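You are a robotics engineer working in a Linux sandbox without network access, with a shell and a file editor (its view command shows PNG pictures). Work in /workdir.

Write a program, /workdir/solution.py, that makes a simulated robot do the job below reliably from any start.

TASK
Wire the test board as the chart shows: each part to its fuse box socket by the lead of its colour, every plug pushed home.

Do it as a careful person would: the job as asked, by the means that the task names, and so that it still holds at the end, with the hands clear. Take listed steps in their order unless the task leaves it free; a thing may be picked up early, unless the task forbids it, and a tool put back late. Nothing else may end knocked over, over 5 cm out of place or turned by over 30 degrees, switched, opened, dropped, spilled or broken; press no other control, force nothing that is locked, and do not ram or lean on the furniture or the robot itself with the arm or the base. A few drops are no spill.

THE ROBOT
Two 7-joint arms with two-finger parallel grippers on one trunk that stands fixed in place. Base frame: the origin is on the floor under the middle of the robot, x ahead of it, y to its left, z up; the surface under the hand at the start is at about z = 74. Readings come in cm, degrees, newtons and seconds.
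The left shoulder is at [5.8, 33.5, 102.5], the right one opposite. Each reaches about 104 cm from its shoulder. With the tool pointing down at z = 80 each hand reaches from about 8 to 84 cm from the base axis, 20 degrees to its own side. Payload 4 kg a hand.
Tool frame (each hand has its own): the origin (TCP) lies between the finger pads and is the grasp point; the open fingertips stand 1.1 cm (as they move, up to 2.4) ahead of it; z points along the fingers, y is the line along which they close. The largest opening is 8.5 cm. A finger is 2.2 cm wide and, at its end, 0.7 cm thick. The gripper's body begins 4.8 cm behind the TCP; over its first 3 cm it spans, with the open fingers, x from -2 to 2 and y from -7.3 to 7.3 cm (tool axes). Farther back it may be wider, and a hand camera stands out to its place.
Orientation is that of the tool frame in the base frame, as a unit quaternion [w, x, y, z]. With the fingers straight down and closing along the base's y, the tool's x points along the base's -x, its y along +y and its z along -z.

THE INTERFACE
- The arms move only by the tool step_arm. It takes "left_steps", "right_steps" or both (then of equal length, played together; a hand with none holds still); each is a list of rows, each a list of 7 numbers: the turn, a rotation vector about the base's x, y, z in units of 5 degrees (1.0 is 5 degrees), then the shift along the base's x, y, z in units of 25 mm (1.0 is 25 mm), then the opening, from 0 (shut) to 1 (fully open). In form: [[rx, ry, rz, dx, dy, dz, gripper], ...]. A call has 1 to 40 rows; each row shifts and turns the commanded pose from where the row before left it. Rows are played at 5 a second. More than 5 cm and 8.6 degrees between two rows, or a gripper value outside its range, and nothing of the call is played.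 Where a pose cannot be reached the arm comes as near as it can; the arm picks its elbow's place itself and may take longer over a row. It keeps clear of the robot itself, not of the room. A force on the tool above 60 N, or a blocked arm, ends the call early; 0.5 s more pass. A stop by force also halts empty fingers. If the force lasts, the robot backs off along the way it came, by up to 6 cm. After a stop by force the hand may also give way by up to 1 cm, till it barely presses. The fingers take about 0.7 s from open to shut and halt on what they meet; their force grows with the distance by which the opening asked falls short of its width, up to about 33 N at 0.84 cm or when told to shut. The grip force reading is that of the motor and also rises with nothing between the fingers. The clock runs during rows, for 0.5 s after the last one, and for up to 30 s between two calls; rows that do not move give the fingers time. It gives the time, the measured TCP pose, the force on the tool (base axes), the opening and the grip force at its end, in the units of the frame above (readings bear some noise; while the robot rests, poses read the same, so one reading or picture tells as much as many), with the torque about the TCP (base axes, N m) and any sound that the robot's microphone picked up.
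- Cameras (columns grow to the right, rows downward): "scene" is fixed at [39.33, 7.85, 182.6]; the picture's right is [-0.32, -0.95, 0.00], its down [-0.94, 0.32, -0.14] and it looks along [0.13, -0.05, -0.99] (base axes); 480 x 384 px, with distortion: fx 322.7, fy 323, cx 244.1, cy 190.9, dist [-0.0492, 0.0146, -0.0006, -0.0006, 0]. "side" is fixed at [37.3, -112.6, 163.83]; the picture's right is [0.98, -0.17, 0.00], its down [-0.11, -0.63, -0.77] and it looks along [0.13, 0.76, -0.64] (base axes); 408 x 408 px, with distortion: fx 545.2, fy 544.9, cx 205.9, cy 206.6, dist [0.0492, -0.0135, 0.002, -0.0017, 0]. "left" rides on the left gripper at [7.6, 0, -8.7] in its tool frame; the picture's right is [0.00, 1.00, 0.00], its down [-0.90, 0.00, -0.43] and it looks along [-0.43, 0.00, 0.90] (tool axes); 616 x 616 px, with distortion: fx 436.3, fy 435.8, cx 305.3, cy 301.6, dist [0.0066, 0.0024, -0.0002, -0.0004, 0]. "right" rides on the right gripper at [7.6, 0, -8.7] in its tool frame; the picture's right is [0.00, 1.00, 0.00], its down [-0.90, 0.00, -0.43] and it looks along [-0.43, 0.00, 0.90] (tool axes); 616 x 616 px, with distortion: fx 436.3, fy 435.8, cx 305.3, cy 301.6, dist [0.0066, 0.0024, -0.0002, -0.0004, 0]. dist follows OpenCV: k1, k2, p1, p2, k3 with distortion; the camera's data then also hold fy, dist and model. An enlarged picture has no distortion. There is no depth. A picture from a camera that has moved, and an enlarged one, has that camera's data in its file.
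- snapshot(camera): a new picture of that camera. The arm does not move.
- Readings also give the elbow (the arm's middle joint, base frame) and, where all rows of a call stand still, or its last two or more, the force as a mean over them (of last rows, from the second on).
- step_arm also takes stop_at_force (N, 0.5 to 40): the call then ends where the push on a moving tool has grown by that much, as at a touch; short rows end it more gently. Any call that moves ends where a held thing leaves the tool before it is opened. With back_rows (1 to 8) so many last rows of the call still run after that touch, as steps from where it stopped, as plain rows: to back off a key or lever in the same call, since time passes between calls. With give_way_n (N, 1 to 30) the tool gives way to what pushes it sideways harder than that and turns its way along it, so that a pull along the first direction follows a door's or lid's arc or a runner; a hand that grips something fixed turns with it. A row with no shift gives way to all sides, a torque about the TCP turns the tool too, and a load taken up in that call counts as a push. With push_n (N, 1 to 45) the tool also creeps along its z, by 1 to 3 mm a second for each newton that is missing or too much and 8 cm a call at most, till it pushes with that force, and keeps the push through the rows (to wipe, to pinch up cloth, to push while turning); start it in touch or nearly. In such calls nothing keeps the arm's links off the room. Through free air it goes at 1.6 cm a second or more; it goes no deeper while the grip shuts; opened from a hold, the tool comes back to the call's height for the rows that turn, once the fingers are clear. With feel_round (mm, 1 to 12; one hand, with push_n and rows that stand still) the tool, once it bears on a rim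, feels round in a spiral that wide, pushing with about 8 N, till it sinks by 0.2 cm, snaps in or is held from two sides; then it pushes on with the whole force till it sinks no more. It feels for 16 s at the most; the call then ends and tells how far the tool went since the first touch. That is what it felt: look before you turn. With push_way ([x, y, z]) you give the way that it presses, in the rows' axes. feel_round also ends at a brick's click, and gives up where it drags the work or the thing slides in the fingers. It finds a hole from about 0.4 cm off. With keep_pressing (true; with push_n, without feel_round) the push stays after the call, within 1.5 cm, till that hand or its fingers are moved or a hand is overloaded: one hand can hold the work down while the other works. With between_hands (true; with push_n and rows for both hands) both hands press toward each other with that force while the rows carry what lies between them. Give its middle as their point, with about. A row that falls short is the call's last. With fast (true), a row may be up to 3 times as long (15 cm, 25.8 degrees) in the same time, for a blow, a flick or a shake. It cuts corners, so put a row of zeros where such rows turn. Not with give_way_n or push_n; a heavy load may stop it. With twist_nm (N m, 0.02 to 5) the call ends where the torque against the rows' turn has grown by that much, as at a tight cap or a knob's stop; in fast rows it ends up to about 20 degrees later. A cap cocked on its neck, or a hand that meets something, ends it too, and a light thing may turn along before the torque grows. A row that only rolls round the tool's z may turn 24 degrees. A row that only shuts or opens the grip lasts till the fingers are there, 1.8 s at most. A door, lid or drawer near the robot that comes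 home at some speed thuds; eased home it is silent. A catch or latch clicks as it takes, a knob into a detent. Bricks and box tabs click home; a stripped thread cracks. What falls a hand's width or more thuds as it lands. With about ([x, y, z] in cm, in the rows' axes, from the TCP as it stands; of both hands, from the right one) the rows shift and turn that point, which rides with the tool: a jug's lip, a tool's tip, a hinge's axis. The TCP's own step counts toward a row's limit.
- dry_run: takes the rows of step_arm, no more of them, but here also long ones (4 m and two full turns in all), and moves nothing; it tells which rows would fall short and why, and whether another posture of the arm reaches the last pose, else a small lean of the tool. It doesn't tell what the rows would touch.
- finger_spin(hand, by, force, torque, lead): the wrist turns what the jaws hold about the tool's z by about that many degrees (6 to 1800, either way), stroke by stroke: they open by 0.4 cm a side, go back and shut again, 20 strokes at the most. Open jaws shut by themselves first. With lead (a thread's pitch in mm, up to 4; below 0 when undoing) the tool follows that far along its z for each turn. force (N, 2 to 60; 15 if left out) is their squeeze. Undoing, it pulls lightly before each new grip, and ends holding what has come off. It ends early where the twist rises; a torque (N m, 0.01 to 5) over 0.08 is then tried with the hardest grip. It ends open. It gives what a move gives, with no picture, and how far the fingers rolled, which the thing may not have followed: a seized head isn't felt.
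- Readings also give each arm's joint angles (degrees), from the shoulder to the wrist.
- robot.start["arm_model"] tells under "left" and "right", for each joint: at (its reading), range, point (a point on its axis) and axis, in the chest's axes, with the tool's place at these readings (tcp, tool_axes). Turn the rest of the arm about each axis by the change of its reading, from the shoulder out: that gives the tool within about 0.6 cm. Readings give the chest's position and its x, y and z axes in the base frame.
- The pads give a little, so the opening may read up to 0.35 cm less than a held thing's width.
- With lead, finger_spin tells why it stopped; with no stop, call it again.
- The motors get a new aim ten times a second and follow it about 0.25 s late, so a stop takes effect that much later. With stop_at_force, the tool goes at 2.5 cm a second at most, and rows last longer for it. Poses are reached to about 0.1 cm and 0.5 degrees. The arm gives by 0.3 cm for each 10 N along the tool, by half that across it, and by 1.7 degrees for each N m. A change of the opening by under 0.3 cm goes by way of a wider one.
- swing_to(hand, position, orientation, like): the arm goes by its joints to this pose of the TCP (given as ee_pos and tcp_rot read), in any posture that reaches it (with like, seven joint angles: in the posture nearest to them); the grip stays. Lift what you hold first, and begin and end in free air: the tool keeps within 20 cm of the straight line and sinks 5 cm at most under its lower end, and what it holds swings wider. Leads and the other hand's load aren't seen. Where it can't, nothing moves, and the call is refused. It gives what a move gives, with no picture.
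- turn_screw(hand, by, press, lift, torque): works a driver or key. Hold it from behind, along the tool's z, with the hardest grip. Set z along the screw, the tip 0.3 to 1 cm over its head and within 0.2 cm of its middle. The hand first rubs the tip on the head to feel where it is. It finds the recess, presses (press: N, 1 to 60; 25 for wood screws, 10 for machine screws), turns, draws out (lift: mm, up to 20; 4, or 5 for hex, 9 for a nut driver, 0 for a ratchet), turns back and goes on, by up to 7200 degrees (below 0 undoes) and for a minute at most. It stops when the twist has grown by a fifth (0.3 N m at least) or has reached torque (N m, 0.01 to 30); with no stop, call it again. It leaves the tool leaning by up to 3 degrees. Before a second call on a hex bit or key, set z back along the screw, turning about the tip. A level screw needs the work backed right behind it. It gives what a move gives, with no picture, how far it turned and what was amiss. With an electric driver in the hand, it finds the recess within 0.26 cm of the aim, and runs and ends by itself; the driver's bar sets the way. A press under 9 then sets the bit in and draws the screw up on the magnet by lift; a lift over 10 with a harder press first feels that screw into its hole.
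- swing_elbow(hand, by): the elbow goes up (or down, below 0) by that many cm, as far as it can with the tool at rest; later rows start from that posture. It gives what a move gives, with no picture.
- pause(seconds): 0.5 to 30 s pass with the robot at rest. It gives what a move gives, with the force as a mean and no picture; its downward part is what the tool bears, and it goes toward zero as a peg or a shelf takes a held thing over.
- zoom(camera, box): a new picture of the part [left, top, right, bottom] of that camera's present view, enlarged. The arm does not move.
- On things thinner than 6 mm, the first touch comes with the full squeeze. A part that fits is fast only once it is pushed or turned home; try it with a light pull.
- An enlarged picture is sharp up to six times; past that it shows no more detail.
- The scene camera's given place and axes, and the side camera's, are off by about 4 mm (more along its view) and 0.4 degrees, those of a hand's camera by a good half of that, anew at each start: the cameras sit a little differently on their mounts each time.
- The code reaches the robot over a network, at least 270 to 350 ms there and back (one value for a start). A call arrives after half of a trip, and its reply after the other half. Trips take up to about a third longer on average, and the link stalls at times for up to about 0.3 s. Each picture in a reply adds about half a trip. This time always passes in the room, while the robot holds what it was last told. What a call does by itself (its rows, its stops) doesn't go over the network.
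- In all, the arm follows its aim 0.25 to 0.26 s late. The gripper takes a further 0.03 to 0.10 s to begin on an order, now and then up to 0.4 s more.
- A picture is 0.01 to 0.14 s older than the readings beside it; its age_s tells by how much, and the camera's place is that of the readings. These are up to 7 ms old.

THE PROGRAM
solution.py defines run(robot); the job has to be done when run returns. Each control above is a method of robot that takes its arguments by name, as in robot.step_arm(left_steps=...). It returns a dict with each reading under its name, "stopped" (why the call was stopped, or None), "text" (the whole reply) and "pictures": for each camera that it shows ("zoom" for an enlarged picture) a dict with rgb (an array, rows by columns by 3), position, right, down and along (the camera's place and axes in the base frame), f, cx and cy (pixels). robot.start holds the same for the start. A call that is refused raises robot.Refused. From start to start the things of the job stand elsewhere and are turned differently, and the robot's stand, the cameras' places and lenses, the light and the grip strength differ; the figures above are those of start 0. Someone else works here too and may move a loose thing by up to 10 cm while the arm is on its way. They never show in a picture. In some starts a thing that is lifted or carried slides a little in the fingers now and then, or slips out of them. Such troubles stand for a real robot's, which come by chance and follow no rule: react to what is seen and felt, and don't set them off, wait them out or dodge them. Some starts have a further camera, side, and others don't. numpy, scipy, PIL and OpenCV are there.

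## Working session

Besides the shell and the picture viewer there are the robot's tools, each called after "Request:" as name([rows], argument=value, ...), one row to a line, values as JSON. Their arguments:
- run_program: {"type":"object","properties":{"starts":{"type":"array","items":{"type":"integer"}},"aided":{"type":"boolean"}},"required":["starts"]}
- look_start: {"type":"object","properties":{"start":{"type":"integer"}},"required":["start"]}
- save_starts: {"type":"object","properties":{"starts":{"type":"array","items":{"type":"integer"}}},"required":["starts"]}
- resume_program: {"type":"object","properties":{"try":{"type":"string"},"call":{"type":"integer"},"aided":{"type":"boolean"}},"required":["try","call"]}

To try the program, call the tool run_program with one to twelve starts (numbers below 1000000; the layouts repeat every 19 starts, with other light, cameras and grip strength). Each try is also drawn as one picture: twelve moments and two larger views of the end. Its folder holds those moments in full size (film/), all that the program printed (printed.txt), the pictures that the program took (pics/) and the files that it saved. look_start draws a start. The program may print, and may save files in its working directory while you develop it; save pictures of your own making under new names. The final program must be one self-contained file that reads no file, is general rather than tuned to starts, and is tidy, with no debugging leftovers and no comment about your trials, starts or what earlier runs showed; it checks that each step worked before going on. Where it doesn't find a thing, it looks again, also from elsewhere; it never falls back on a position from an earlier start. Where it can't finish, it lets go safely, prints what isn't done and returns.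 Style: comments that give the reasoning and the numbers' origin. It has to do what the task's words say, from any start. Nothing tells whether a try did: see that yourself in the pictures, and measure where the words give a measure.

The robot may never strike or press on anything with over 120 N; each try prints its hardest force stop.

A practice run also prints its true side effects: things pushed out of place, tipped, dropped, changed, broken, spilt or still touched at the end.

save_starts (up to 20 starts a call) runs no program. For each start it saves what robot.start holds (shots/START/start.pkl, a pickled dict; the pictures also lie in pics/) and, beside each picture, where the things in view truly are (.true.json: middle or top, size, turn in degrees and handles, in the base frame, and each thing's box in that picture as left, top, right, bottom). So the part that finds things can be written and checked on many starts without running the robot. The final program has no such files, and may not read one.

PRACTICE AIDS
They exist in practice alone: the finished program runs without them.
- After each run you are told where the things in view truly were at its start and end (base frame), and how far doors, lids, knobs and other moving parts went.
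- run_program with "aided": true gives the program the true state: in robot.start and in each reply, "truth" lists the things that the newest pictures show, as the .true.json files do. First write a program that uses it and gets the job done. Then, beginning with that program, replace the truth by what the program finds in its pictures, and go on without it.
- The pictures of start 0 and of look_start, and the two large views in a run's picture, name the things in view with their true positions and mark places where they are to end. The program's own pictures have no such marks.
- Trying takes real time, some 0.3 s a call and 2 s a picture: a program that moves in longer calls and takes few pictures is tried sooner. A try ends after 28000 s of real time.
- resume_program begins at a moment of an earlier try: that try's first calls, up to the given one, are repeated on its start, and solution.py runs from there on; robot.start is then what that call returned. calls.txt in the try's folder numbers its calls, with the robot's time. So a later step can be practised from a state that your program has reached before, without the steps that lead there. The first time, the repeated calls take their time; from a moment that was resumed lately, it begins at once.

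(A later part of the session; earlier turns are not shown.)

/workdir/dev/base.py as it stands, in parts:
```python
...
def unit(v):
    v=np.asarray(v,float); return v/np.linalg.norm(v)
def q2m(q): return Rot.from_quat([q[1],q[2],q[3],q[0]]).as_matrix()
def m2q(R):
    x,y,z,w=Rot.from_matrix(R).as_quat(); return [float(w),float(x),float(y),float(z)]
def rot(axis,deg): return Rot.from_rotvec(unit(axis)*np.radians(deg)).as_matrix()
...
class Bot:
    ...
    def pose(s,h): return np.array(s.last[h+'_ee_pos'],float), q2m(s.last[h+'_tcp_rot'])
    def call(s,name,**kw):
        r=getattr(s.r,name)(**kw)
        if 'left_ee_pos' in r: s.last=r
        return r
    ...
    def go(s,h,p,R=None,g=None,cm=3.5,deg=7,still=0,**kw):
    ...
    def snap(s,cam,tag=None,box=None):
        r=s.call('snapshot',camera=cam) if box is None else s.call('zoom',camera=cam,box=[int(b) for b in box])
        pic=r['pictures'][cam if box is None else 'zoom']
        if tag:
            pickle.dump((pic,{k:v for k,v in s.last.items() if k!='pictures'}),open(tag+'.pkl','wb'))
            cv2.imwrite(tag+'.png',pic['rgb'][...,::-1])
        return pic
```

View /workdir/runs/002_start0/film.png

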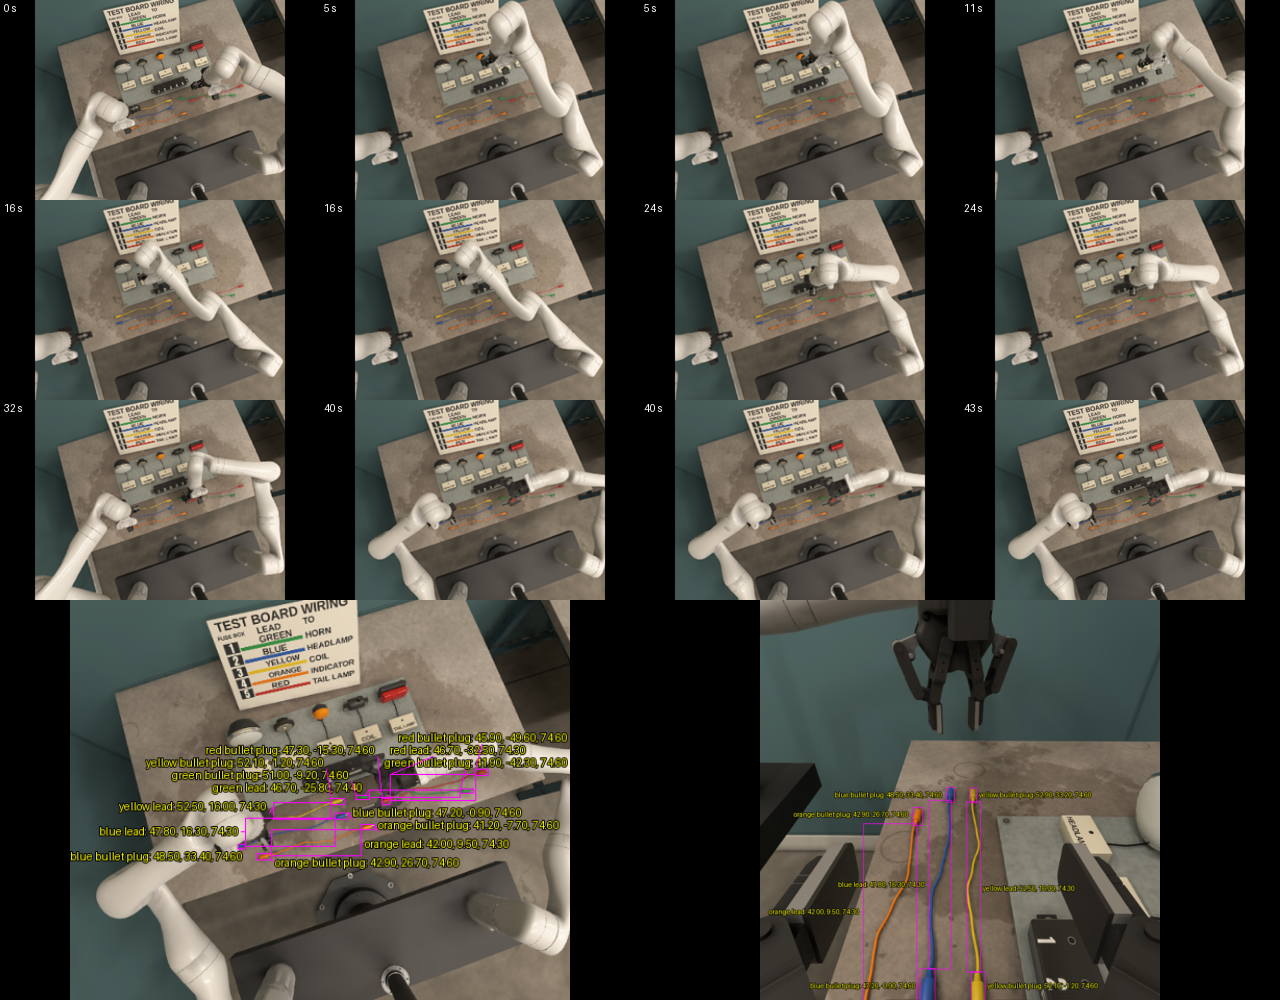

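```bash
cd /workdir; cat > dev/mont.py <<'EOF'
import sys,cv2,numpy as np
# usage: mont.py out ncol size files...
out,nc,sz=sys.argv[1],int(sys.argv[2]),int(sys.argv[3])
ims=[]
for f in sys.argv[4:]:
    im=cv2.imread(f)
    if im is None: continue
    s=sz/max(im.shape[:2]); im=cv2.resize(im,None,fx=s,fy=s,interpolation=cv2.INTER_AREA if s<1 else cv2.INTER_CUBIC)
    c=np.zeros((sz,sz,3),np.uint8); c[:im.shape[0],:im.shape[1]]=im[:sz,:sz]
    cv2.putText(c,f.split('/')[-1][:-4],(4,16),0,0.5,(0,255,255),1); ims.append(c)
while len(ims)%nc: ims.append(np.zeros_like(ims[0]))
cv2.imwrite(out,np.vstack([np.hstack(ims[j:j+nc]) for j in range(0,len(ims),nc)]))
EOF
R=runs/002_start0; python3 dev/mont.py v/m.png 3 616 $R/a3.png $R/a5.png $R/p0.png $R/p1.png $R/g0.png $R/g1.png
```

```text
(no output)
```

View /workdir/v/m.png

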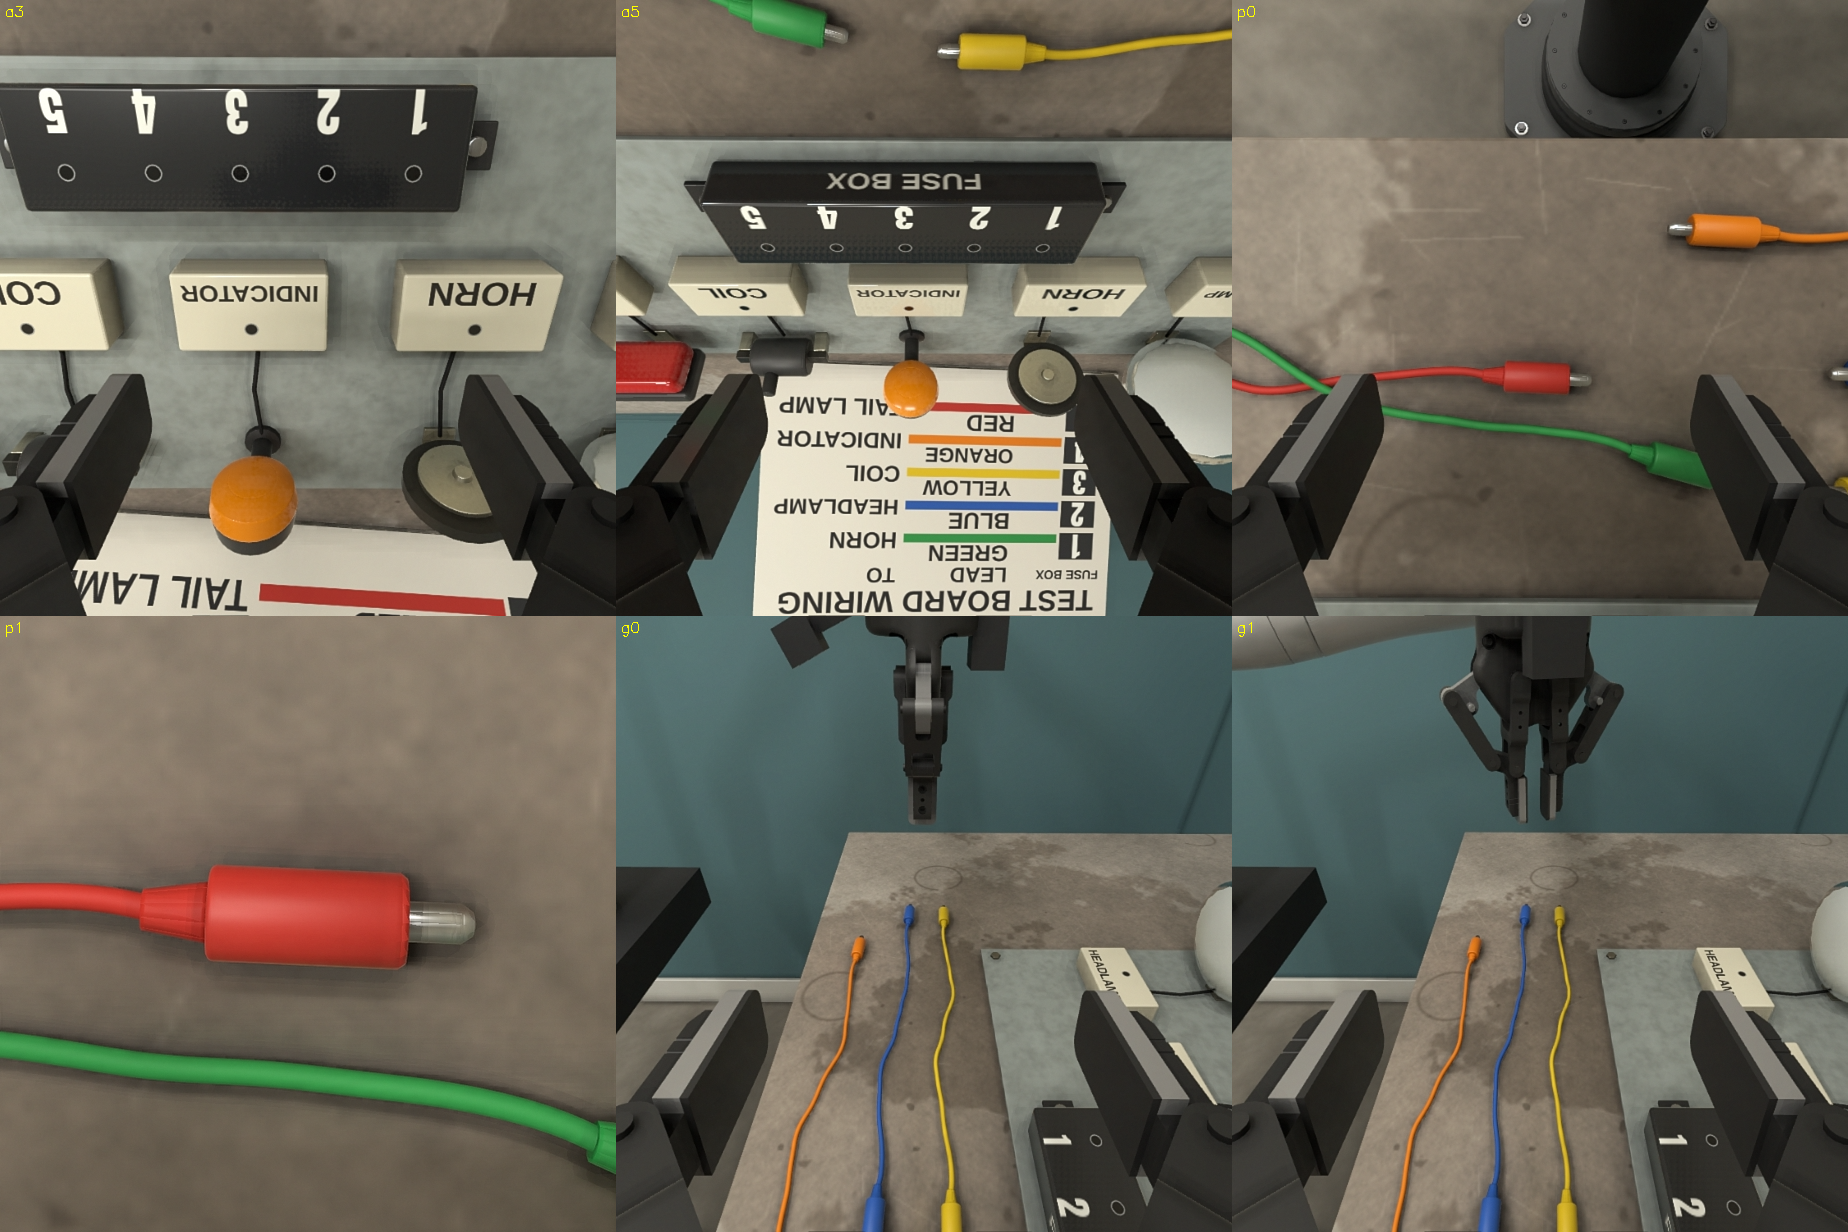

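```bash
cd /workdir; cat > dev/cam.py <<'EOF'
import sys; sys.path.insert(0,'/workdir/dev')
from base import *
class Cam:
    def __init__(s,p):
        s.rgb=p['rgb']; s.o=np.array(p['position'],float); s.R=np.array([p['right'],p['down'],p['along']],float)
        s.K=np.array([[p['f'],0,p['cx']],[0,p.get('fy',p['f']),p['cy']],[0,0,1]]); s.d=np.array(p.get('dist',np.zeros(5)),float)
    def proj(s,P):
        P=(np.asarray(P,float).reshape(-1,3)-s.o)@s.R.T
        return cv2.projectPoints(P,np.zeros(3),np.zeros(3),s.K,s.d)[0].reshape(-1,2)
    def ray(s,uv):
        n=cv2.undistortPoints(np.asarray(uv,float).reshape(-1,1,2),s.K,s.d).reshape(-1,2)
        r=np.c_[n,np.ones(len(n))]@s.R; return r/np.linalg.norm(r,axis=1)[:,None]
    def onz(s,uv,z):
        r=s.ray(uv); return s.o+r*((z-s.o[2])/r[:,2])[:,None]
def load(f): 
    p,r=pickle.load(open(f,'rb')); c=Cam(p); c.r=r; return c
def tri(obs):
    A=np.zeros((3,3));b=np.zeros(3)
    for c,uv in obs:
        d=c.ray(uv)[0]; M=np.eye(3)-np.outer(d,d); A+=M; b+=M@c.o
    P=np.linalg.solve(A,b); return P,[np.linalg.norm(c.proj(P)[0]-uv) for c,uv in obs]
def ortho(c,z,x0,x1,y0,y1,res):
    xs=np.arange(x1,x0,-res); ys=np.arange(y1,y0,-res)
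    X,Y=np.meshgrid(xs,ys,indexing='ij'); uv=c.proj(np.c_[X.ravel(),Y.ravel(),np.full(X.size,z)]).reshape(*X.shape,2).astype(np.float32)
    return cv2.remap(c.rgb,uv[...,0],uv[...,1],cv2.INTER_CUBIC)
EOF
python3 - <<'EOF'
import sys; sys.path.insert(0,'dev')
from cam import *
R='runs/002_start0/'
a3,a5=load(R+'a3.pkl'),load(R+'a5.pkl')
s=pickle.load(open('shots/0/start.pkl','rb')); r0=Cam(s['pictures']['right']); l0=Cam(s['pictures']['left'])
for n,u3,u5,u0 in [('5',(66,172),(151,247),(371,341)),('4',(153,172.5),(220,247),(420,341)),('3',(240,173),(289,247),(469,341)),('2',(326,173),(358,247),(518,341)),('1',(413,173),(426,247),(567,341))]:
    print(n,tri([(a3,u3),(a5,u5),(r0,u0)]))
print('coil',tri([(a3,(27,328)),(r0,(314,418))]))
print('ind',tri([(a3,(251,329)),(a5,(293,308)),(r0,(451,418))]))
print('horn',tri([(a3,(474,330)),(a5,(457,309))]))
print('fuse top corners',tri([(a3,(477,88)),(a5,(490,203))]),tri([(a3,(461,211)),(a5,(461,263))]))
print(a3.onz([(477,88),(461,211),(28,209)],78.0))
print(r0.onz([(178,418),(314,418),(451,418),(268,429),(361,429),(269,386),(360,386)],76.7))
print(l0.onz([(286,427),(18,427)],76.7))
print('board',r0.onz([(83,269),(135,510),(600,269)],74.2),l0.onz([(364,283),(352,517)],74.2))
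print('orange lamp',tri([(a3,(253,497)),(a5,(295,388)),(r0,(446,520))]))
print('horn',tri([(a3,(461,473)),(a5,(431,375)),(l0,(158,511))]))
a4=load(R+'a4.pkl')
g0,g1=load(R+'g0.pkl'),load(R+'g1.pkl')
def intool(c,uv,axis):
    p=np.array(c.r['left_ee_pos']);Rt=q2m(c.r['left_tcp_rot']); o=(c.o-p)@Rt; d=c.ray(uv)@Rt
    return o+d*(-o[axis]/d[:,axis])[:,None]
print(intool(g0,[(155,12),(178,52),(212,32),(352,52),(388,54),(293,207),(320,207),(290,160),(325,160),(283,125),(331,125),(277,52),(336,52),(250,10),(355,10)],1))
print(intool(g1,[(277,203),(296,203),(309,203),(325,203),(273,158),(331,158),(209,75),(391,72),(262,145),(342,145)],0))
p1=load(R+'p1.pkl'); print(p1.onz([(475,307),(409,306),(205,300),(140,294),(307,252),(307,350),(430,287),(430,327),(50,268),(50,293),(205,268),(205,326),(142,274),(142,313)],74.65))
EOF
```

```text
5 (array([ 61.64, -13.1 ,  77.84]), [np.float64(0.962625814253368), np.float64(1.6842924267065773), np.float64(1.2530912830846286)])
4 (array([61.66, -9.09, 77.81]), [np.float64(0.98503395132172), np.float64(1.548367485674966), np.float64(1.264457991830751)])
3 (array([61.68, -5.06, 77.77]), [np.float64(0.866795492724522), np.float64(1.295661439292122), np.float64(1.1955601357240844)])
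2 (array([61.69, -1.03, 77.75]), [np.float64(1.1490668040779952), np.float64(1.0777165220550877), np.float64(1.1416590726587532)])
1 (array([61.7 ,  3.  , 77.72]), [np.float64(0.5420459838046997), np.float64(0.9302181527685842), np.float64(1.0278198614445202)])
coil (array([ 70.23, -17.61,  77.28]), [np.float64(0.0703541277287852), np.float64(0.05024094345776855)])
ind (array([70.34, -5.06, 77.13]), [np.float64(1.0487814508002091), np.float64(0.4926708063765685), np.float64(0.47434313282004514)])
horn (array([70.43,  7.55, 77.11]), [np.float64(0.4698883820596321), np.float64(0.32350034997287136)])
fuse top corners (array([58.12,  5.45, 77.49]), [np.float64(0.11181882301856944), np.float64(0.0728214322786748)]) (array([63.51,  5.6 , 77.56]), [np.float64(0.671761225159656), np.float64(0.4986279613859401)])
[[ 58.12   5.27  78.  ]
 [ 63.4    5.41  78.  ]
 [ 63.34 -15.26  78.  ]]
[[ 70.73 -30.25  76.7 ]
 [ 70.73 -17.59  76.7 ]
 [ 70.71  -4.84  76.7 ]
 [ 72.05 -21.92  76.7 ]
 [ 72.04 -13.14  76.7 ]
 [ 67.09 -21.66  76.7 ]
 [ 67.08 -13.51  76.7 ]]
[[70.83 20.47 76.7 ]
 [70.81 -5.03 76.7 ]]
board [[ 56.86 -37.18  74.2 ]
 [ 86.09 -37.66  74.2 ]
 [ 56.82   6.46  74.2 ]] [[56.91 27.41 74.2 ]
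 [86.48 27.77 74.2 ]]
orange lamp (array([79.93, -5.08, 80.32]), [np.float64(1.3260226314004997), np.float64(0.51591570765755), np.float64(0.4608752644580073)])
horn (array([79.52,  7.63, 79.05]), [np.float64(1.7475836692094933), np.float64(1.4919635579694486), np.float64(1.124527103816636)])
[[ 10.19   0.   -10.74]
 [  9.06   0.    -8.46]
 [  6.57   0.    -9.66]
 [ -2.95   0.    -8.55]
 [ -5.45   0.    -8.44]
 [  1.25   0.     2.83]
 [ -1.02   0.     2.82]
 [  1.44   0.    -1.11]
 [ -1.32   0.    -1.12]
 [  1.93   0.    -3.73]
 [ -1.69   0.    -3.75]
 [  2.23   0.    -8.52]
 [ -1.84   0.    -8.54]
 [  3.92   0.   -10.9 ]
 [ -2.98   0.   -10.95]]
[[ 0.   -2.3   2.03]
 [ 0.   -0.68  2.22]
 [ 0.    0.45  2.35]
 [ 0.    1.87  2.52]
 [ 0.   -2.47 -1.65]
 [ 0.    2.27 -1.23]
 [ 0.   -6.61 -7.5 ]
 [ 0.    6.8  -7.19]
 [ 0.   -3.27 -2.68]
 [ 0.    3.16 -2.18]]
[[ 47.36 -13.12  74.65]
 [ 47.35 -14.03  74.65]
 [ 47.28 -16.86  74.65]
 [ 47.2  -17.76  74.65]
 [ 46.61 -15.45  74.65]
 [ 47.97 -15.44  74.65]
 [ 47.09 -13.74  74.65]
 [ 47.64 -13.74  74.65]
 [ 46.84 -19.01  74.65]
 [ 47.18 -19.01  74.65]
 [ 46.83 -16.86  74.65]
 [ 47.64 -16.86  74.65]
 [ 46.92 -17.73  74.65]
 [ 47.46 -17.73  74.65]]
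```

```bash
cd /workdir; cat > dev/kin.py <<'EOF'
def skew(a): return np.array([[0,-a[2],a[1]],[a[2],0,-a[0]],[-a[1],a[0],0.]])
def logR(R):
    return cv2.Rodrigues(R)[0].ravel()
class Arm:
    def __init__(s,start,h):
        m=start['arm_model'][h]; c=np.array(start['chest position']); A=np.array(start['chest axes'])
        s.q0=np.radians(m['at']); s.lim=np.radians(m['range']); s.pt=np.array(m['point'])@A+c
        s.ax=np.array([unit(a) for a in np.array(m['axis'])@A]); s.tcp=np.array(m['tcp'])@A+c; s.R0=(np.array(m['tool_axes'])@A).T
        s.K=[skew(a) for a in s.ax]; s.K2=[k@k for k in s.K]
    def fk(s,q):
        R=np.eye(3); t=np.zeros(3); P=np.empty((7,3)); A=np.empty((7,3)); d=q-s.q0; sn=np.sin(d); cs=1-np.cos(d)
        for i in range(7):
            P[i]=R@s.pt[i]+t; A[i]=R@s.ax[i]
            R=R@(np.eye(3)+sn[i]*s.K[i]+cs[i]*s.K2[i]); t=P[i]-R@s.pt[i]
        return R@s.tcp+t,R@s.R0,P,A
    def ik(s,p,R,q,iters=60,margin=np.radians(4),center=0.1):
        q=q.copy(); lo=s.lim[:,0]+margin; hi=s.lim[:,1]-margin; mid=(lo+hi)/2; half=(hi-lo)/2
        for it in range(iters):
            pp,RR,P,A=s.fk(q); e=np.r_[(p-pp)/30,logR(R@RR.T)]
            J=np.vstack([np.cross(A,pp-P).T/30,A.T]); n=np.linalg.norm(e)
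            if n>0.4: e*=0.4/n
            Ji=J.T@np.linalg.inv(J@J.T+1e-3*np.eye(6)); u=(q-mid)/half
            dn=(np.eye(7)-Ji@J)@(-center*u**5/half*3)
            if n<1e-3 and np.abs(dn).max()<2e-3: break
            q=np.clip(q+Ji@e+dn,lo,hi)
        return q,n<5e-3
    def solutions(s,p,R,n=24,seed=0):
        g=np.random.default_rng(seed); out=[]
        for i in range(n):
            q,ok=s.ik(p,R,g.uniform(s.lim[:,0],s.lim[:,1])*0.8,100)
            if ok and not any(np.abs(q-o).max()<0.3 for o in out): out.append(q)
        return out
def grasp_R(pin,theta,case):
    """tool frame for a plug whose pin points along pin (horizontal), leaning theta"""
    u=unit(pin); up=np.array([0,0,1.]); t=np.radians(theta)
    z=u*np.sin(t)-up*np.cos(t); x=(u*np.cos(t)+up*np.sin(t))*(1 if case==1 else -1)
    return np.c_[x,np.cross(z,x),z]
def insert_R(az,theta,case):
    """pin down; fingers point toward azimuth az"""
    a=np.array([np.cos(np.radians(az)),np.sin(np.radians(az)),0]); u=np.array([0,0,-1.]); up=-a; t=np.radians(theta)
    z=u*np.sin(t)-up*np.cos(t); x=(u*np.cos(t)+up*np.sin(t))*(1 if case==1 else -1)
    return np.c_[x,np.cross(z,x),z]
EOF
python3 - <<'EOF'
exec(open('dev/base.py').read()); exec(open('dev/kin.py').read())
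s=pickle.load(open('shots/0/start.pkl','rb'))
L,Rr=Arm(s,'left'),Arm(s,'right')
print(Rr.fk(np.radians([-12.8, 79.7, -85.3, 76.3, 56.6, 99.3, 115.8]))[:2])
print(L.fk(np.zeros(7)),Rr.fk(np.zeros(7)))
def show(n,arm,p,R):
    print(n)
    for q in arm.solutions(np.array(p,float),R):
        if q[1]>0: print('   ',np.degrees(q).round(),arm.fk(q)[2][3].round())
for case,th in((1,55),(2,30)):
    show(f'pick L case{case}',L,[52,0,77],grasp_R([0,-1,0],th,case))
    for az in (0,-45,-90,45,90): show(f'ins L case{case} az{az}',L,[61,-5,81],insert_R(az,th,case))
EOF
```

```text
(array([ 47.15, -15.27,  82.08]), array([[-0.91, -0.  , -0.42],
       [-0.  ,  1.  , -0.  ],
       [ 0.42, -0.  , -0.91]]))
(array([  5.98,  32.87, 206.95]), array([[-1.,  0., -0.],
       [-0., -1.,  0.],
       [-0.,  0.,  1.]]), array([[  5.99,  33.  ,  89.65],
       [  5.99,  33.54, 102.49],
       [  5.98,  34.17, 123.53],
       [  5.99,  33.54, 144.56],
       [  5.99,  32.9 , 165.41],
       [  5.98,  32.89, 176.  ],
       [  5.99,  32.87, 192.75]]), array([[ 0.,  0., -1.],
       [-0.,  1.,  0.],
       [ 0., -0.,  1.],
       [-0.,  1., -0.],
       [ 0.,  0.,  1.],
       [-0.,  1., -0.],
       [-0.,  0.,  1.]])) (array([  5.98, -32.86, 206.95]), array([[-1., -0.,  0.],
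       [ 0., -1., -0.],
       [ 0., -0.,  1.]]), array([[  5.99, -33.  ,  89.65],
       [  5.99, -33.54, 102.49],
       [  5.99, -34.18, 123.53],
       [  5.99, -33.54, 144.56],
       [  5.99, -32.9 , 165.4 ],
       [  5.99, -32.88, 176.  ],
       [  5.98, -32.86, 192.75]]), array([[ 0.,  0.,  1.],
       [ 0.,  1.,  0.],
       [ 0., -0., -1.],
       [ 0.,  1., -0.],
       [ 0., -0., -1.],
       [ 0.,  1., -0.],
       [-0.,  0., -1.]]))
pick L case1
    [-21.  74. -51. 100. -21.  17. 112.] [ 43.  48. 114.]
    [ 17.  59.  12. 102. -90.  63. 156.] [ 41.  23. 124.]
    [ -28.   88.  -71.  100. -130.  -23. -130.] [ 43.  54. 104.]
    [ 18.  59.  12. 102.  89. -64. -24.] [ 41.  23. 124.]
    [-26.  83. -64. 100.  30.  18.  67.] [ 43.  52. 108.]
    [ -6.  62. -24. 101. 110. -36. -30.] [ 43.  38. 122.]
ins L case1 az0
    [  39.   51.  -12.   88. -111.  -35. -101.] [ 32.  13. 129.]
    [  23.   58.  -42.   87.  -91.  -54. -106.] [ 39.  20. 125.]
    [ 39.  51. -11.  88.  68.  35.  80.] [ 32.  13. 129.]
    [50. 50.  8. 88. 49. 25. 92.] [ 27.   9. 130.]
    [ 82.  75.  80.  90. 101. -45.   7.] [ 12.  -7. 112.]
ins L case1 az-45
    [ 58.  54.  46.  98. -97.  39. -90.] [ 25.   4. 127.]
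    [  30.   47.   -2.   96.  -66.    7. -101.] [ 33.  18. 131.]
    [  13.   51.  -30.   96. -101.  -12.  -55.] [ 38.  26. 129.]
    [ -1.  63. -57.  95. -84. -33. -58.] [ 43.  34. 122.]
    [ 34.  46.   5.  96. 103. -12.  87.] [ 32.  16. 131.]
    [ 52.  51.  35.  97.  87. -31.  91.] [ 26.   7. 129.]
    [ 46.  48.  25.  97. -89.  24. -89.] [ 28.  11. 130.]
    [ 67.  64.  66.  98.  76. -55.  85.] [ 22.  -2. 120.]
ins L case1 az-90
    [   4.   60.  -34.   74.   -6.   38. -104.] [ 42.  31. 124.]
    [ 33.  57.  25.  76. -68.  60. -68.] [ 36.  14. 125.]
    [  -9.   85.  -86.   73. -114.  -57.   32.] [ 47.  41. 107.]
    [ 20.  55.   0.  75. -47.  47. -78.] [ 39.  22. 127.]
    [ 39.  59.  38.  76. 103. -67. 114.] [ 35.  11. 124.]
ins L case1 az45
    [  42.   66.  -20.   52. -125.  -78. -117.] [ 35.   7. 120.]
    [53. 64.  9. 53. 29. 69. 74.] [ 29.   3. 121.]
    [62. 67. 34. 53.  4. 65. 86.] [ 25.  -1. 119.]
    [ 74.  85.  91.  54. 125. -79. -67.] [ 19.  -7. 105.]
ins L case1 az90
pick L case2
    [  2.  54. -30.  96. -11.  24. -99.] [ 40.  32. 127.]
    [ 41.  53.  32.  98. -77.  55. -52.] [ 32.  11. 128.]
    [ -16.   80.  -77.   96. -107.  -48.   17.] [ 45.  45. 110.]
    [ 19.  49.  -2.  97. -53.  34. -66.] [ 36.  23. 130.]
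    [ 45.  55.  39.  98.  99. -60. 129.] [ 31.   9. 126.]
ins L case2 az0
    [  93.   82.   72.  102. -117.   13.   34.] [  5.  -9. 108.]
    [  41.   59.  -19.  100.  116.   61. -149.] [ 33.  10. 124.]
    [ 40.  60. -21. 100. -63. -63.  32.] [ 34.  10. 124.]
    [ 51.  57.  -4. 100. -67. -51.  26.] [ 29.   6. 125.]
    [ 87.  72.  56. 102. 143.   7. 144.] [  9.  -7. 115.]
    [ 89.  75.  62. 102.  15.  -5. -92.] [  7.  -8. 113.]
    [ 79.  64.  41. 102. -68. -19.   3.] [ 14.  -4. 121.]
ins L case2 az-45
    [  0.  64. -41. 113.  -1. -42.  44.] [ 44.  34. 121.]
    [  64.   69.   55.  115. -150.   70.  124.] [ 24.  -2. 117.]
    [ 32.  54.   6. 114.  22. -50. -10.] [ 35.  16. 127.]
    [-14.  88. -74. 112. 158.  51. -86.] [ 47.  44. 104.]
    [ 54.  61.  39. 115.  29. -62. -40.] [ 28.   3. 123.]
ins L case2 az-90
    [-10.  72. -43.  80. -37.  35. 117.] [ 45.  41. 116.]
    [ 14.  63.   5.  81. -82.  63. 138.] [ 42.  25. 122.]
    [ -20.   94.  -83.   79. -136.  -36. -121.] [ 45.  49. 100.]
    [ 17.  63.  10.  81.  94. -66. -42.] [ 42.  23. 122.]
    [-18.  85. -68.  79.  14.  30.  80.] [ 45.  47. 107.]
    [  4.  64. -14.  80. 111. -51. -46.] [ 44.  31. 121.]
ins L case2 az45
    [ 77.  86.  66.  48.  -8.  72. -97.] [ 16.  -8. 105.]
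    [  66.   76.   24.   47.   36.   76. -116.] [ 23.  -4. 112.]
    [  55.   76.   -7.   46. -116.  -87.   55.] [ 30.  -0. 113.]
    [  73.   81.   49.   48.   10.   72. -105.] [ 19.  -7. 109.]
ins L case2 az90
```

```bash
cd /workdir; cat >> dev/base.py <<'EOF'
    def q(s,h): return np.radians(s.last[h+'_joint angles'])
    def swing(s,h,p,R,like):
        t0=s.last['t']
        r=s.call('swing_to',hand=h,position=[float(v) for v in p],orientation=m2q(R),like=[float(v) for v in np.degrees(like)])
        pp,RR=s.pose(h)
        print('swing',h,np.asarray(p),'err',pp-p,'%.2f'%np.degrees(Rot.from_matrix(RR@R.T).magnitude()),'like',np.degrees(like).round(),'J',r[h+'_joint angles'],r['stopped'],'dt %.1f'%(r['t']-t0))
        return r
def look_R(cam_pos,target,up=(0,0,1)):
    """tool pose with the camera at cam_pos looking at target, camera side up"""
    a=unit(np.asarray(target,float)-cam_pos); upv=unit(np.asarray(up,float)-a*np.dot(up,a))
    T=np.array([[0,1,0],[-0.9022,0,-0.4314],[-0.4314,0,0.9022]])
    C=np.array([np.cross(-upv,a),-upv,a]); R=C.T@T
    return np.asarray(cam_pos,float)-R@np.array([7.6,0,-8.7]),R
EOF
cat > dev/e2.py <<'EOF'
def run(robot):
    b=Bot(robot); A={h:Arm(robot.start,h) for h in('left','right')}
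    def best(h,p,R):
        S=A[h].solutions(np.asarray(p,float),R); q=b.q(h)
        return min(S,key=lambda s:np.abs(s-q).sum()+0.05*max(0,118-A[h].fk(s)[2][3][2]))
    def watch(tag):
        b.snap('right',tag+'r'); b.snap('side',tag+'s')
    p,R=look_R(np.array([50,-32,96.]),[55,0,80]); b.swing('right',p,R,best('right',p,R))
    th=55; u=unit([-0.017,-1,0]); c=np.array([52.1,-1.2,74.65]); front=c+1.4*u
    R=grasp_R(u,th,1); t=np.radians(th); up=np.array([0,0,1.])
    C1=front-u*(2.2*np.cos(t)+0.3); C1[2]=74.1
    p=C1-2.33*R[:,2]+1.1*(u*np.cos(t)+up*np.sin(t))
    b.swing('left',p+[0,0,14],R,best('left',p+[0,0,14],R))
    b.go('left',p+[0,0,2],R,g=0.35,still=2)
    b.go('left',p,R,still=2,stop_at_force=6)
    watch('a'); b.snap('left','al')
    b.go('left',p,R,g=0,still=4); print(b.last['text'])
    b.go('left',p+[0,0,10],R,still=2); watch('b'); b.snap('left','bl')
    tip_t=R.T@(front+0.9*u-p); print('tip in tool',tip_t)
    R2=insert_R(-90,th,1)
    print('R check',np.degrees(Rot.from_matrix(R2@R.T).as_rotvec()))
    R2=rot([0,0,1],0)@rot(np.cross(u,[0,0,-1]),90)@R
    print(R2)
    R3=insert_R(45,th,1)
    for i,f in enumerate((30,60,90)):
        b.go('left',p+[0,0,14],rot(np.cross(u,[0,0,-1]),f)@R,still=2); watch('c%d'%i)
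    b.snap('left','cl')
    R3=insert_R(20,th,1); hole=np.array([61.68,-5.06,77.8])
    b.go('left',p+[0,0,14],R3,still=2); watch('d')
    b.go('left',hole+[0,0,1.5]-R3@tip_t,R3,still=3); watch('e'); b.snap('left','el')
    uv=None
EOF
cat dev/base.py dev/kin.py dev/e2.py > solution.py
```

```text
(no output)
```

Request:
run_program(starts=[0])

```text
start 0: the program ran to its end; ended at 38 s after 29 calls; force stops 0; side effects: wb yellow lead b is still touched; picture: runs/003_start0/film.png
truly, at the start (base frame, cm): blue lead middle [47.8, 16.3, 74.3]; blue bullet plug middle [48.5, 33.4, 74.6], turned 177.0 degrees; blue bullet plug middle [47.2, -0.9, 74.6], turned -2.0 degrees; green lead middle [46.7, -25.8, 74.4]; green bullet plug middle [51.0, -9.2, 74.6], turned -15.0 degrees; green bullet plug middle [41.9, -42.3, 74.6], turned 164.0 degrees; orange lead middle [42.0, 9.5, 74.3]; orange bullet plug middle [42.9, 26.7, 74.6], turned 176.0 degrees; orange bullet plug middle [41.2, -7.7, 74.6], turned -2.0 degrees; yellow lead middle [52.5, 16.0, 74.3]; yellow bullet plug middle [52.9, 33.2, 74.6], turned 178.0 degrees; yellow bullet plug middle [52.1, -1.2, 74.6], turned -1.0 degrees; red lead middle [46.7, -32.5, 74.3]; red bullet plug middle [47.3, -15.3, 74.6], turned -2.0 degrees; red bullet plug middle [45.9, -49.6, 74.6], turned 177.0 degrees
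truly, at the end (base frame, cm): blue lead middle [47.8, 16.3, 74.3]; blue bullet plug middle [48.5, 33.4, 74.6], turned 177.0 degrees; blue bullet plug middle [47.2, -0.9, 74.6], turned -2.0 degrees; green lead middle [46.7, -25.8, 74.4]; green bullet plug middle [51.0, -9.2, 74.6], turned -15.0 degrees; green bullet plug middle [41.9, -42.3, 74.6], turned 164.0 degrees; orange lead middle [42.0, 9.5, 74.3]; orange bullet plug middle [42.9, 26.7, 74.6], turned 176.0 degrees; orange bullet plug middle [41.2, -7.7, 74.6], turned -2.0 degrees; yellow lead middle [61.8, 6.1, 79.6]; yellow bullet plug middle [55.4, 20.1, 74.7], turned -148.0 degrees; yellow bullet plug middle [61.8, -5.0, 81.5], turned -149.0 degrees; red lead middle [46.7, -32.5, 74.3]; red bullet plug middle [47.3, -15.3, 74.6], turned -2.0 degrees; red bullet plug middle [45.9, -49.6, 74.6], turned 177.0 degrees; wiring chart middle [99.6, -1.8, 87.3], turned -96.0 degrees
[ 0.   -0.07 -0.05] 0.18 like [-63.  89. -60.  99. -22.  51. 129.] J [-62.7, 89.1, -59.8, 99.0, -22.6, 51.0, 129.2] None dt 3.7
swing left [52.12  0.24 90.34] err [-0.03 -0.03  0.  ] 0.28 like [-29.  72. -77.  99.  30.  30.  56.] J [-29.2, 71.9, -76.3, 99.3, 28.9, 30.0, 56.1] None dt 5.1
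go left [52.12  0.24 78.34] err [ 0.24  0.11 -0.08] 0.18 F [0.8, -0.5, -0.6] w 2.98 J [-27.5, 83.8, -67.8, 98.9, 35.0, 22.2, 62.4] None []
go left [52.12  0.24 76.34] err [-0.06 -0.1   0.05] 0.18 F [-0.4, 0.1, -0.5] w 2.98 J [-27.0, 85.6, -66.4, 98.8, 35.9, 20.7, 63.2] None []
go left [52.12  0.24 76.34] err [-0.01  0.02  0.03] 0.42 F [-0.3, 0.3, 2.4] w 1.29 J [-27.3, 85.8, -66.4, 99.0, 36.1, 20.4, 63.6] None []
t: 16.2
left_ee_pos: [52.11, 0.26, 76.37]
left_tcp_rot: [-0.328, -0.621, 0.632, -0.327]
left_ft_force: [-0.3, 0.3, 2.4]
left_mean force: [-0.43, -0.13, 1.65]
left_torque: [-0.01, 0.01, 0.0]
left_grip_width: 1.29
left_finger_force: 32.6
left_joint angles: [-27.3, 85.8, -66.4, 99.0, 36.1, 20.4, 63.6]
left_elbow: [42.83, 53.13, 105.79]
right_ee_pos: [51.34, -23.54, 88.27]
right_tcp_rot: [-0.458, 0.54, 0.462, 0.534]
right_ft_force: [-0.1, 0.3, -0.4]
right_mean force: [0.05, 0.11, 0.03]
right_torque: [0.02, 0.01, 0.02]
right_grip_width: 8.52
right_finger_force: 0.1
right_joint angles: [-62.6, 89.1, -59.8, 99.0, -22.6, 51.0, 129.2]
right_elbow: [24.47, -70.93, 103.66]
left joints allow a turn about the tool's z of: [140.0, -330.0]
chest position: [-0.01, -0.0, 102.49]
chest axes: [[1.0, 0.0, 0.0001], [0.0, 1.0, 0.0], [-0.0001, 0.0, 1.0]]
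go left [52.12  0.24 86.34] err [ 0.04 -0.04 -0.01] 0.21 F [0.6, -0.8, 0.0] w 1.29 J [-28.5, 75.5, -73.0, 99.9, 30.5, 26.7, 58.6] None []
tip in tool [0.76 0.   4.03]
R check [  -1.08 -126.79 -126.79]
[[-0.01 -1.    0.01]
 [-0.82  0.02  0.57]
 [-0.57  0.   -0.82]]
go left [52.12  0.24 90.34] err [-0.15  0.09 -0.04] 0.08 F [-0.1, -0.2, -0.5] w 1.29 J [-9.1, 50.7, -60.0, 88.3, 29.0, 48.1, 40.7] None []
go left [52.12  0.24 90.34] err [-0.04 -0.11  0.11] 0.44 F [-0.8, 0.2, 0.3] w 1.29 J [17.1, 51.0, -45.2, 67.6, 37.5, 78.5, 30.5] None []
go left [52.12  0.24 90.34] err [0.03 0.   0.  ] 0.30 F [0.2, 0.1, -0.6] w 1.29 J [39.6, 65.5, -30.6, 37.9, 47.5, 110.4, 34.8] None []
go left [52.12  0.24 90.34] err [ 0.05  0.09 -0.05] 0.19 F [-1.3, -0.3, -0.1] w 1.29 J [26.8, 44.6, -43.3, 93.4, 72.0, 69.4, 60.9] None []
go left [60.09 -5.64 83.04] err [ 0.05  0.05 -0.14] 0.51 F [0.6, 0.1, 0.5] w 1.29 J [31.9, 59.5, -37.5, 74.5, 76.7, 67.8, 66.7] None []
```

```bash
cd /workdir; R=runs/003_start0; python3 dev/mont.py v/m.png 4 460 $R/ar.png $R/al.png $R/br.png $R/bl.png $R/c1r.png $R/c2r.png $R/c2s.png $R/cl.png $R/dr.png $R/er.png $R/es.png $R/el.png
```

```text
(no output)
```

View /workdir/v/m.png

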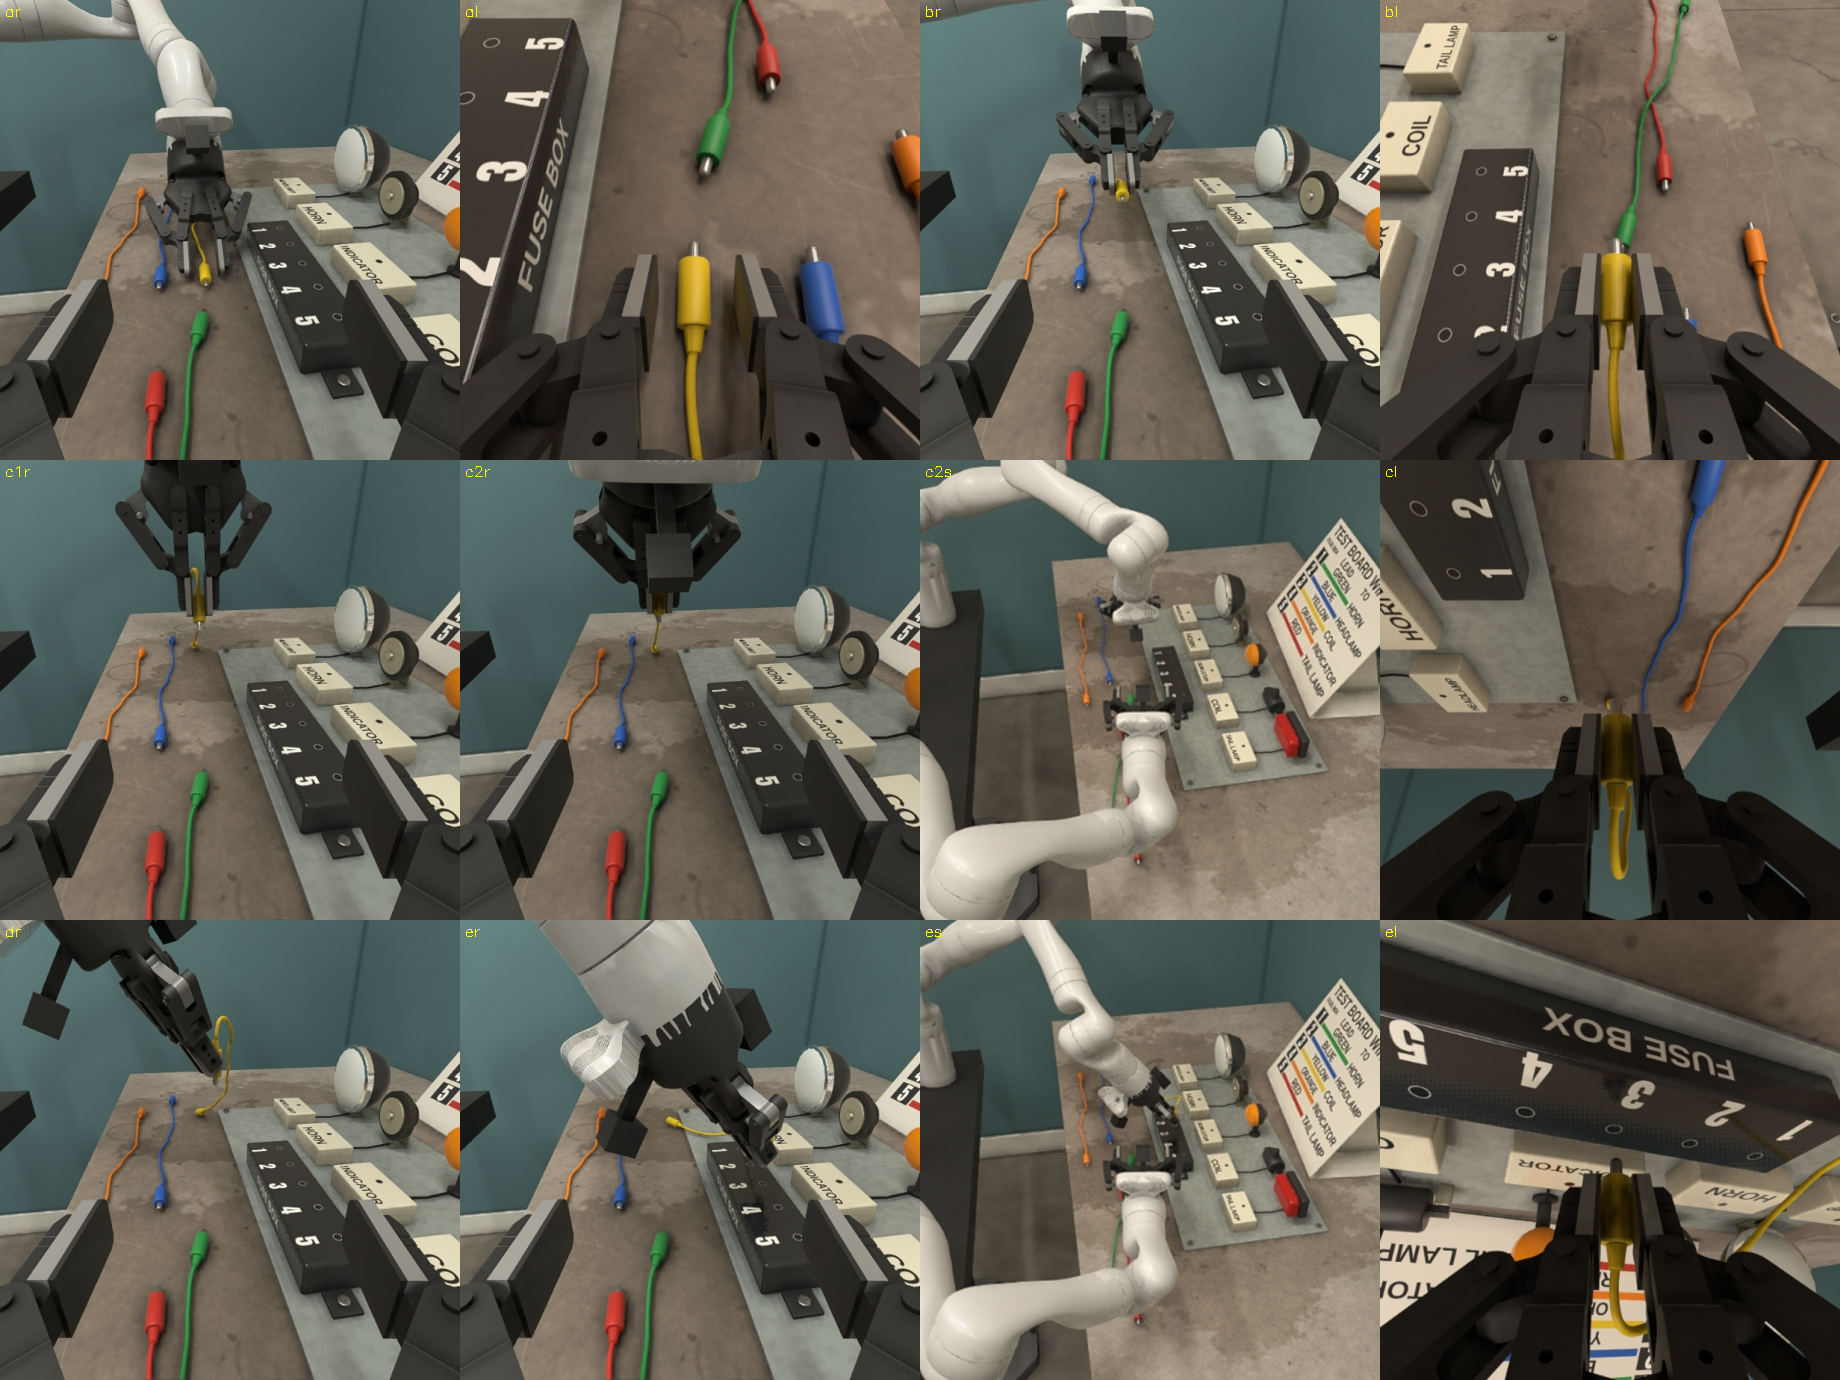

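```bash
cd /workdir; tail -5 runs/003_start0/calls.txt; cat > dev/e3.py <<'EOF'
def run(robot):
    b=Bot(robot); b.grip['left']=0
    print(list(robot.start))
    p,R=b.pose('left'); R=insert_R(20,55,1); tip_t=np.array([0.76,0,4.03]); hole=np.array([61.68,-5.06,77.8])
    p0=hole-R@tip_t
    b.go('left',p0+[0,0,0.4],R,still=2)
    b.snap('left','a',[205,250,405,450])
    for k in range(14):
        z=0.2-0.1*k
        r=b.go('left',p0+[0,0,z],R,still=2)
        print('   z',z,r['left_mean force'],r['left_torque'],[ (k,v) for k,v in r.items() if 'sound' in k or 'hear' in k])
        if k in(3,7): b.snap('left','b%d'%k,[205,250,405,450])
        if r['left_mean force'][2]>25: break
    print(r['text'])
    b.snap('left','c',[205,250,405,450]); b.snap('left','cl')
    p,R=b.pose('left')
    b.go('left',p,R,g=0.3,still=4)
    b.snap('left','d')
    b.go('left',p-R[:,2]*6,R,still=2)
    b.go('left',p-R[:,2]*6+[0,10,10],R,still=2)
    b.snap('right','e'); b.snap('right','f',[300,250,500,450]); b.snap('scene','g',[150,100,330,260])
EOF
cat dev/base.py dev/kin.py dev/e3.py > solution.py
```

```text
25 33.8 s snapshot
26 36.2 s step_arm
27 36.6 s snapshot
28 37.1 s snapshot
29 37.6 s snapshot
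```

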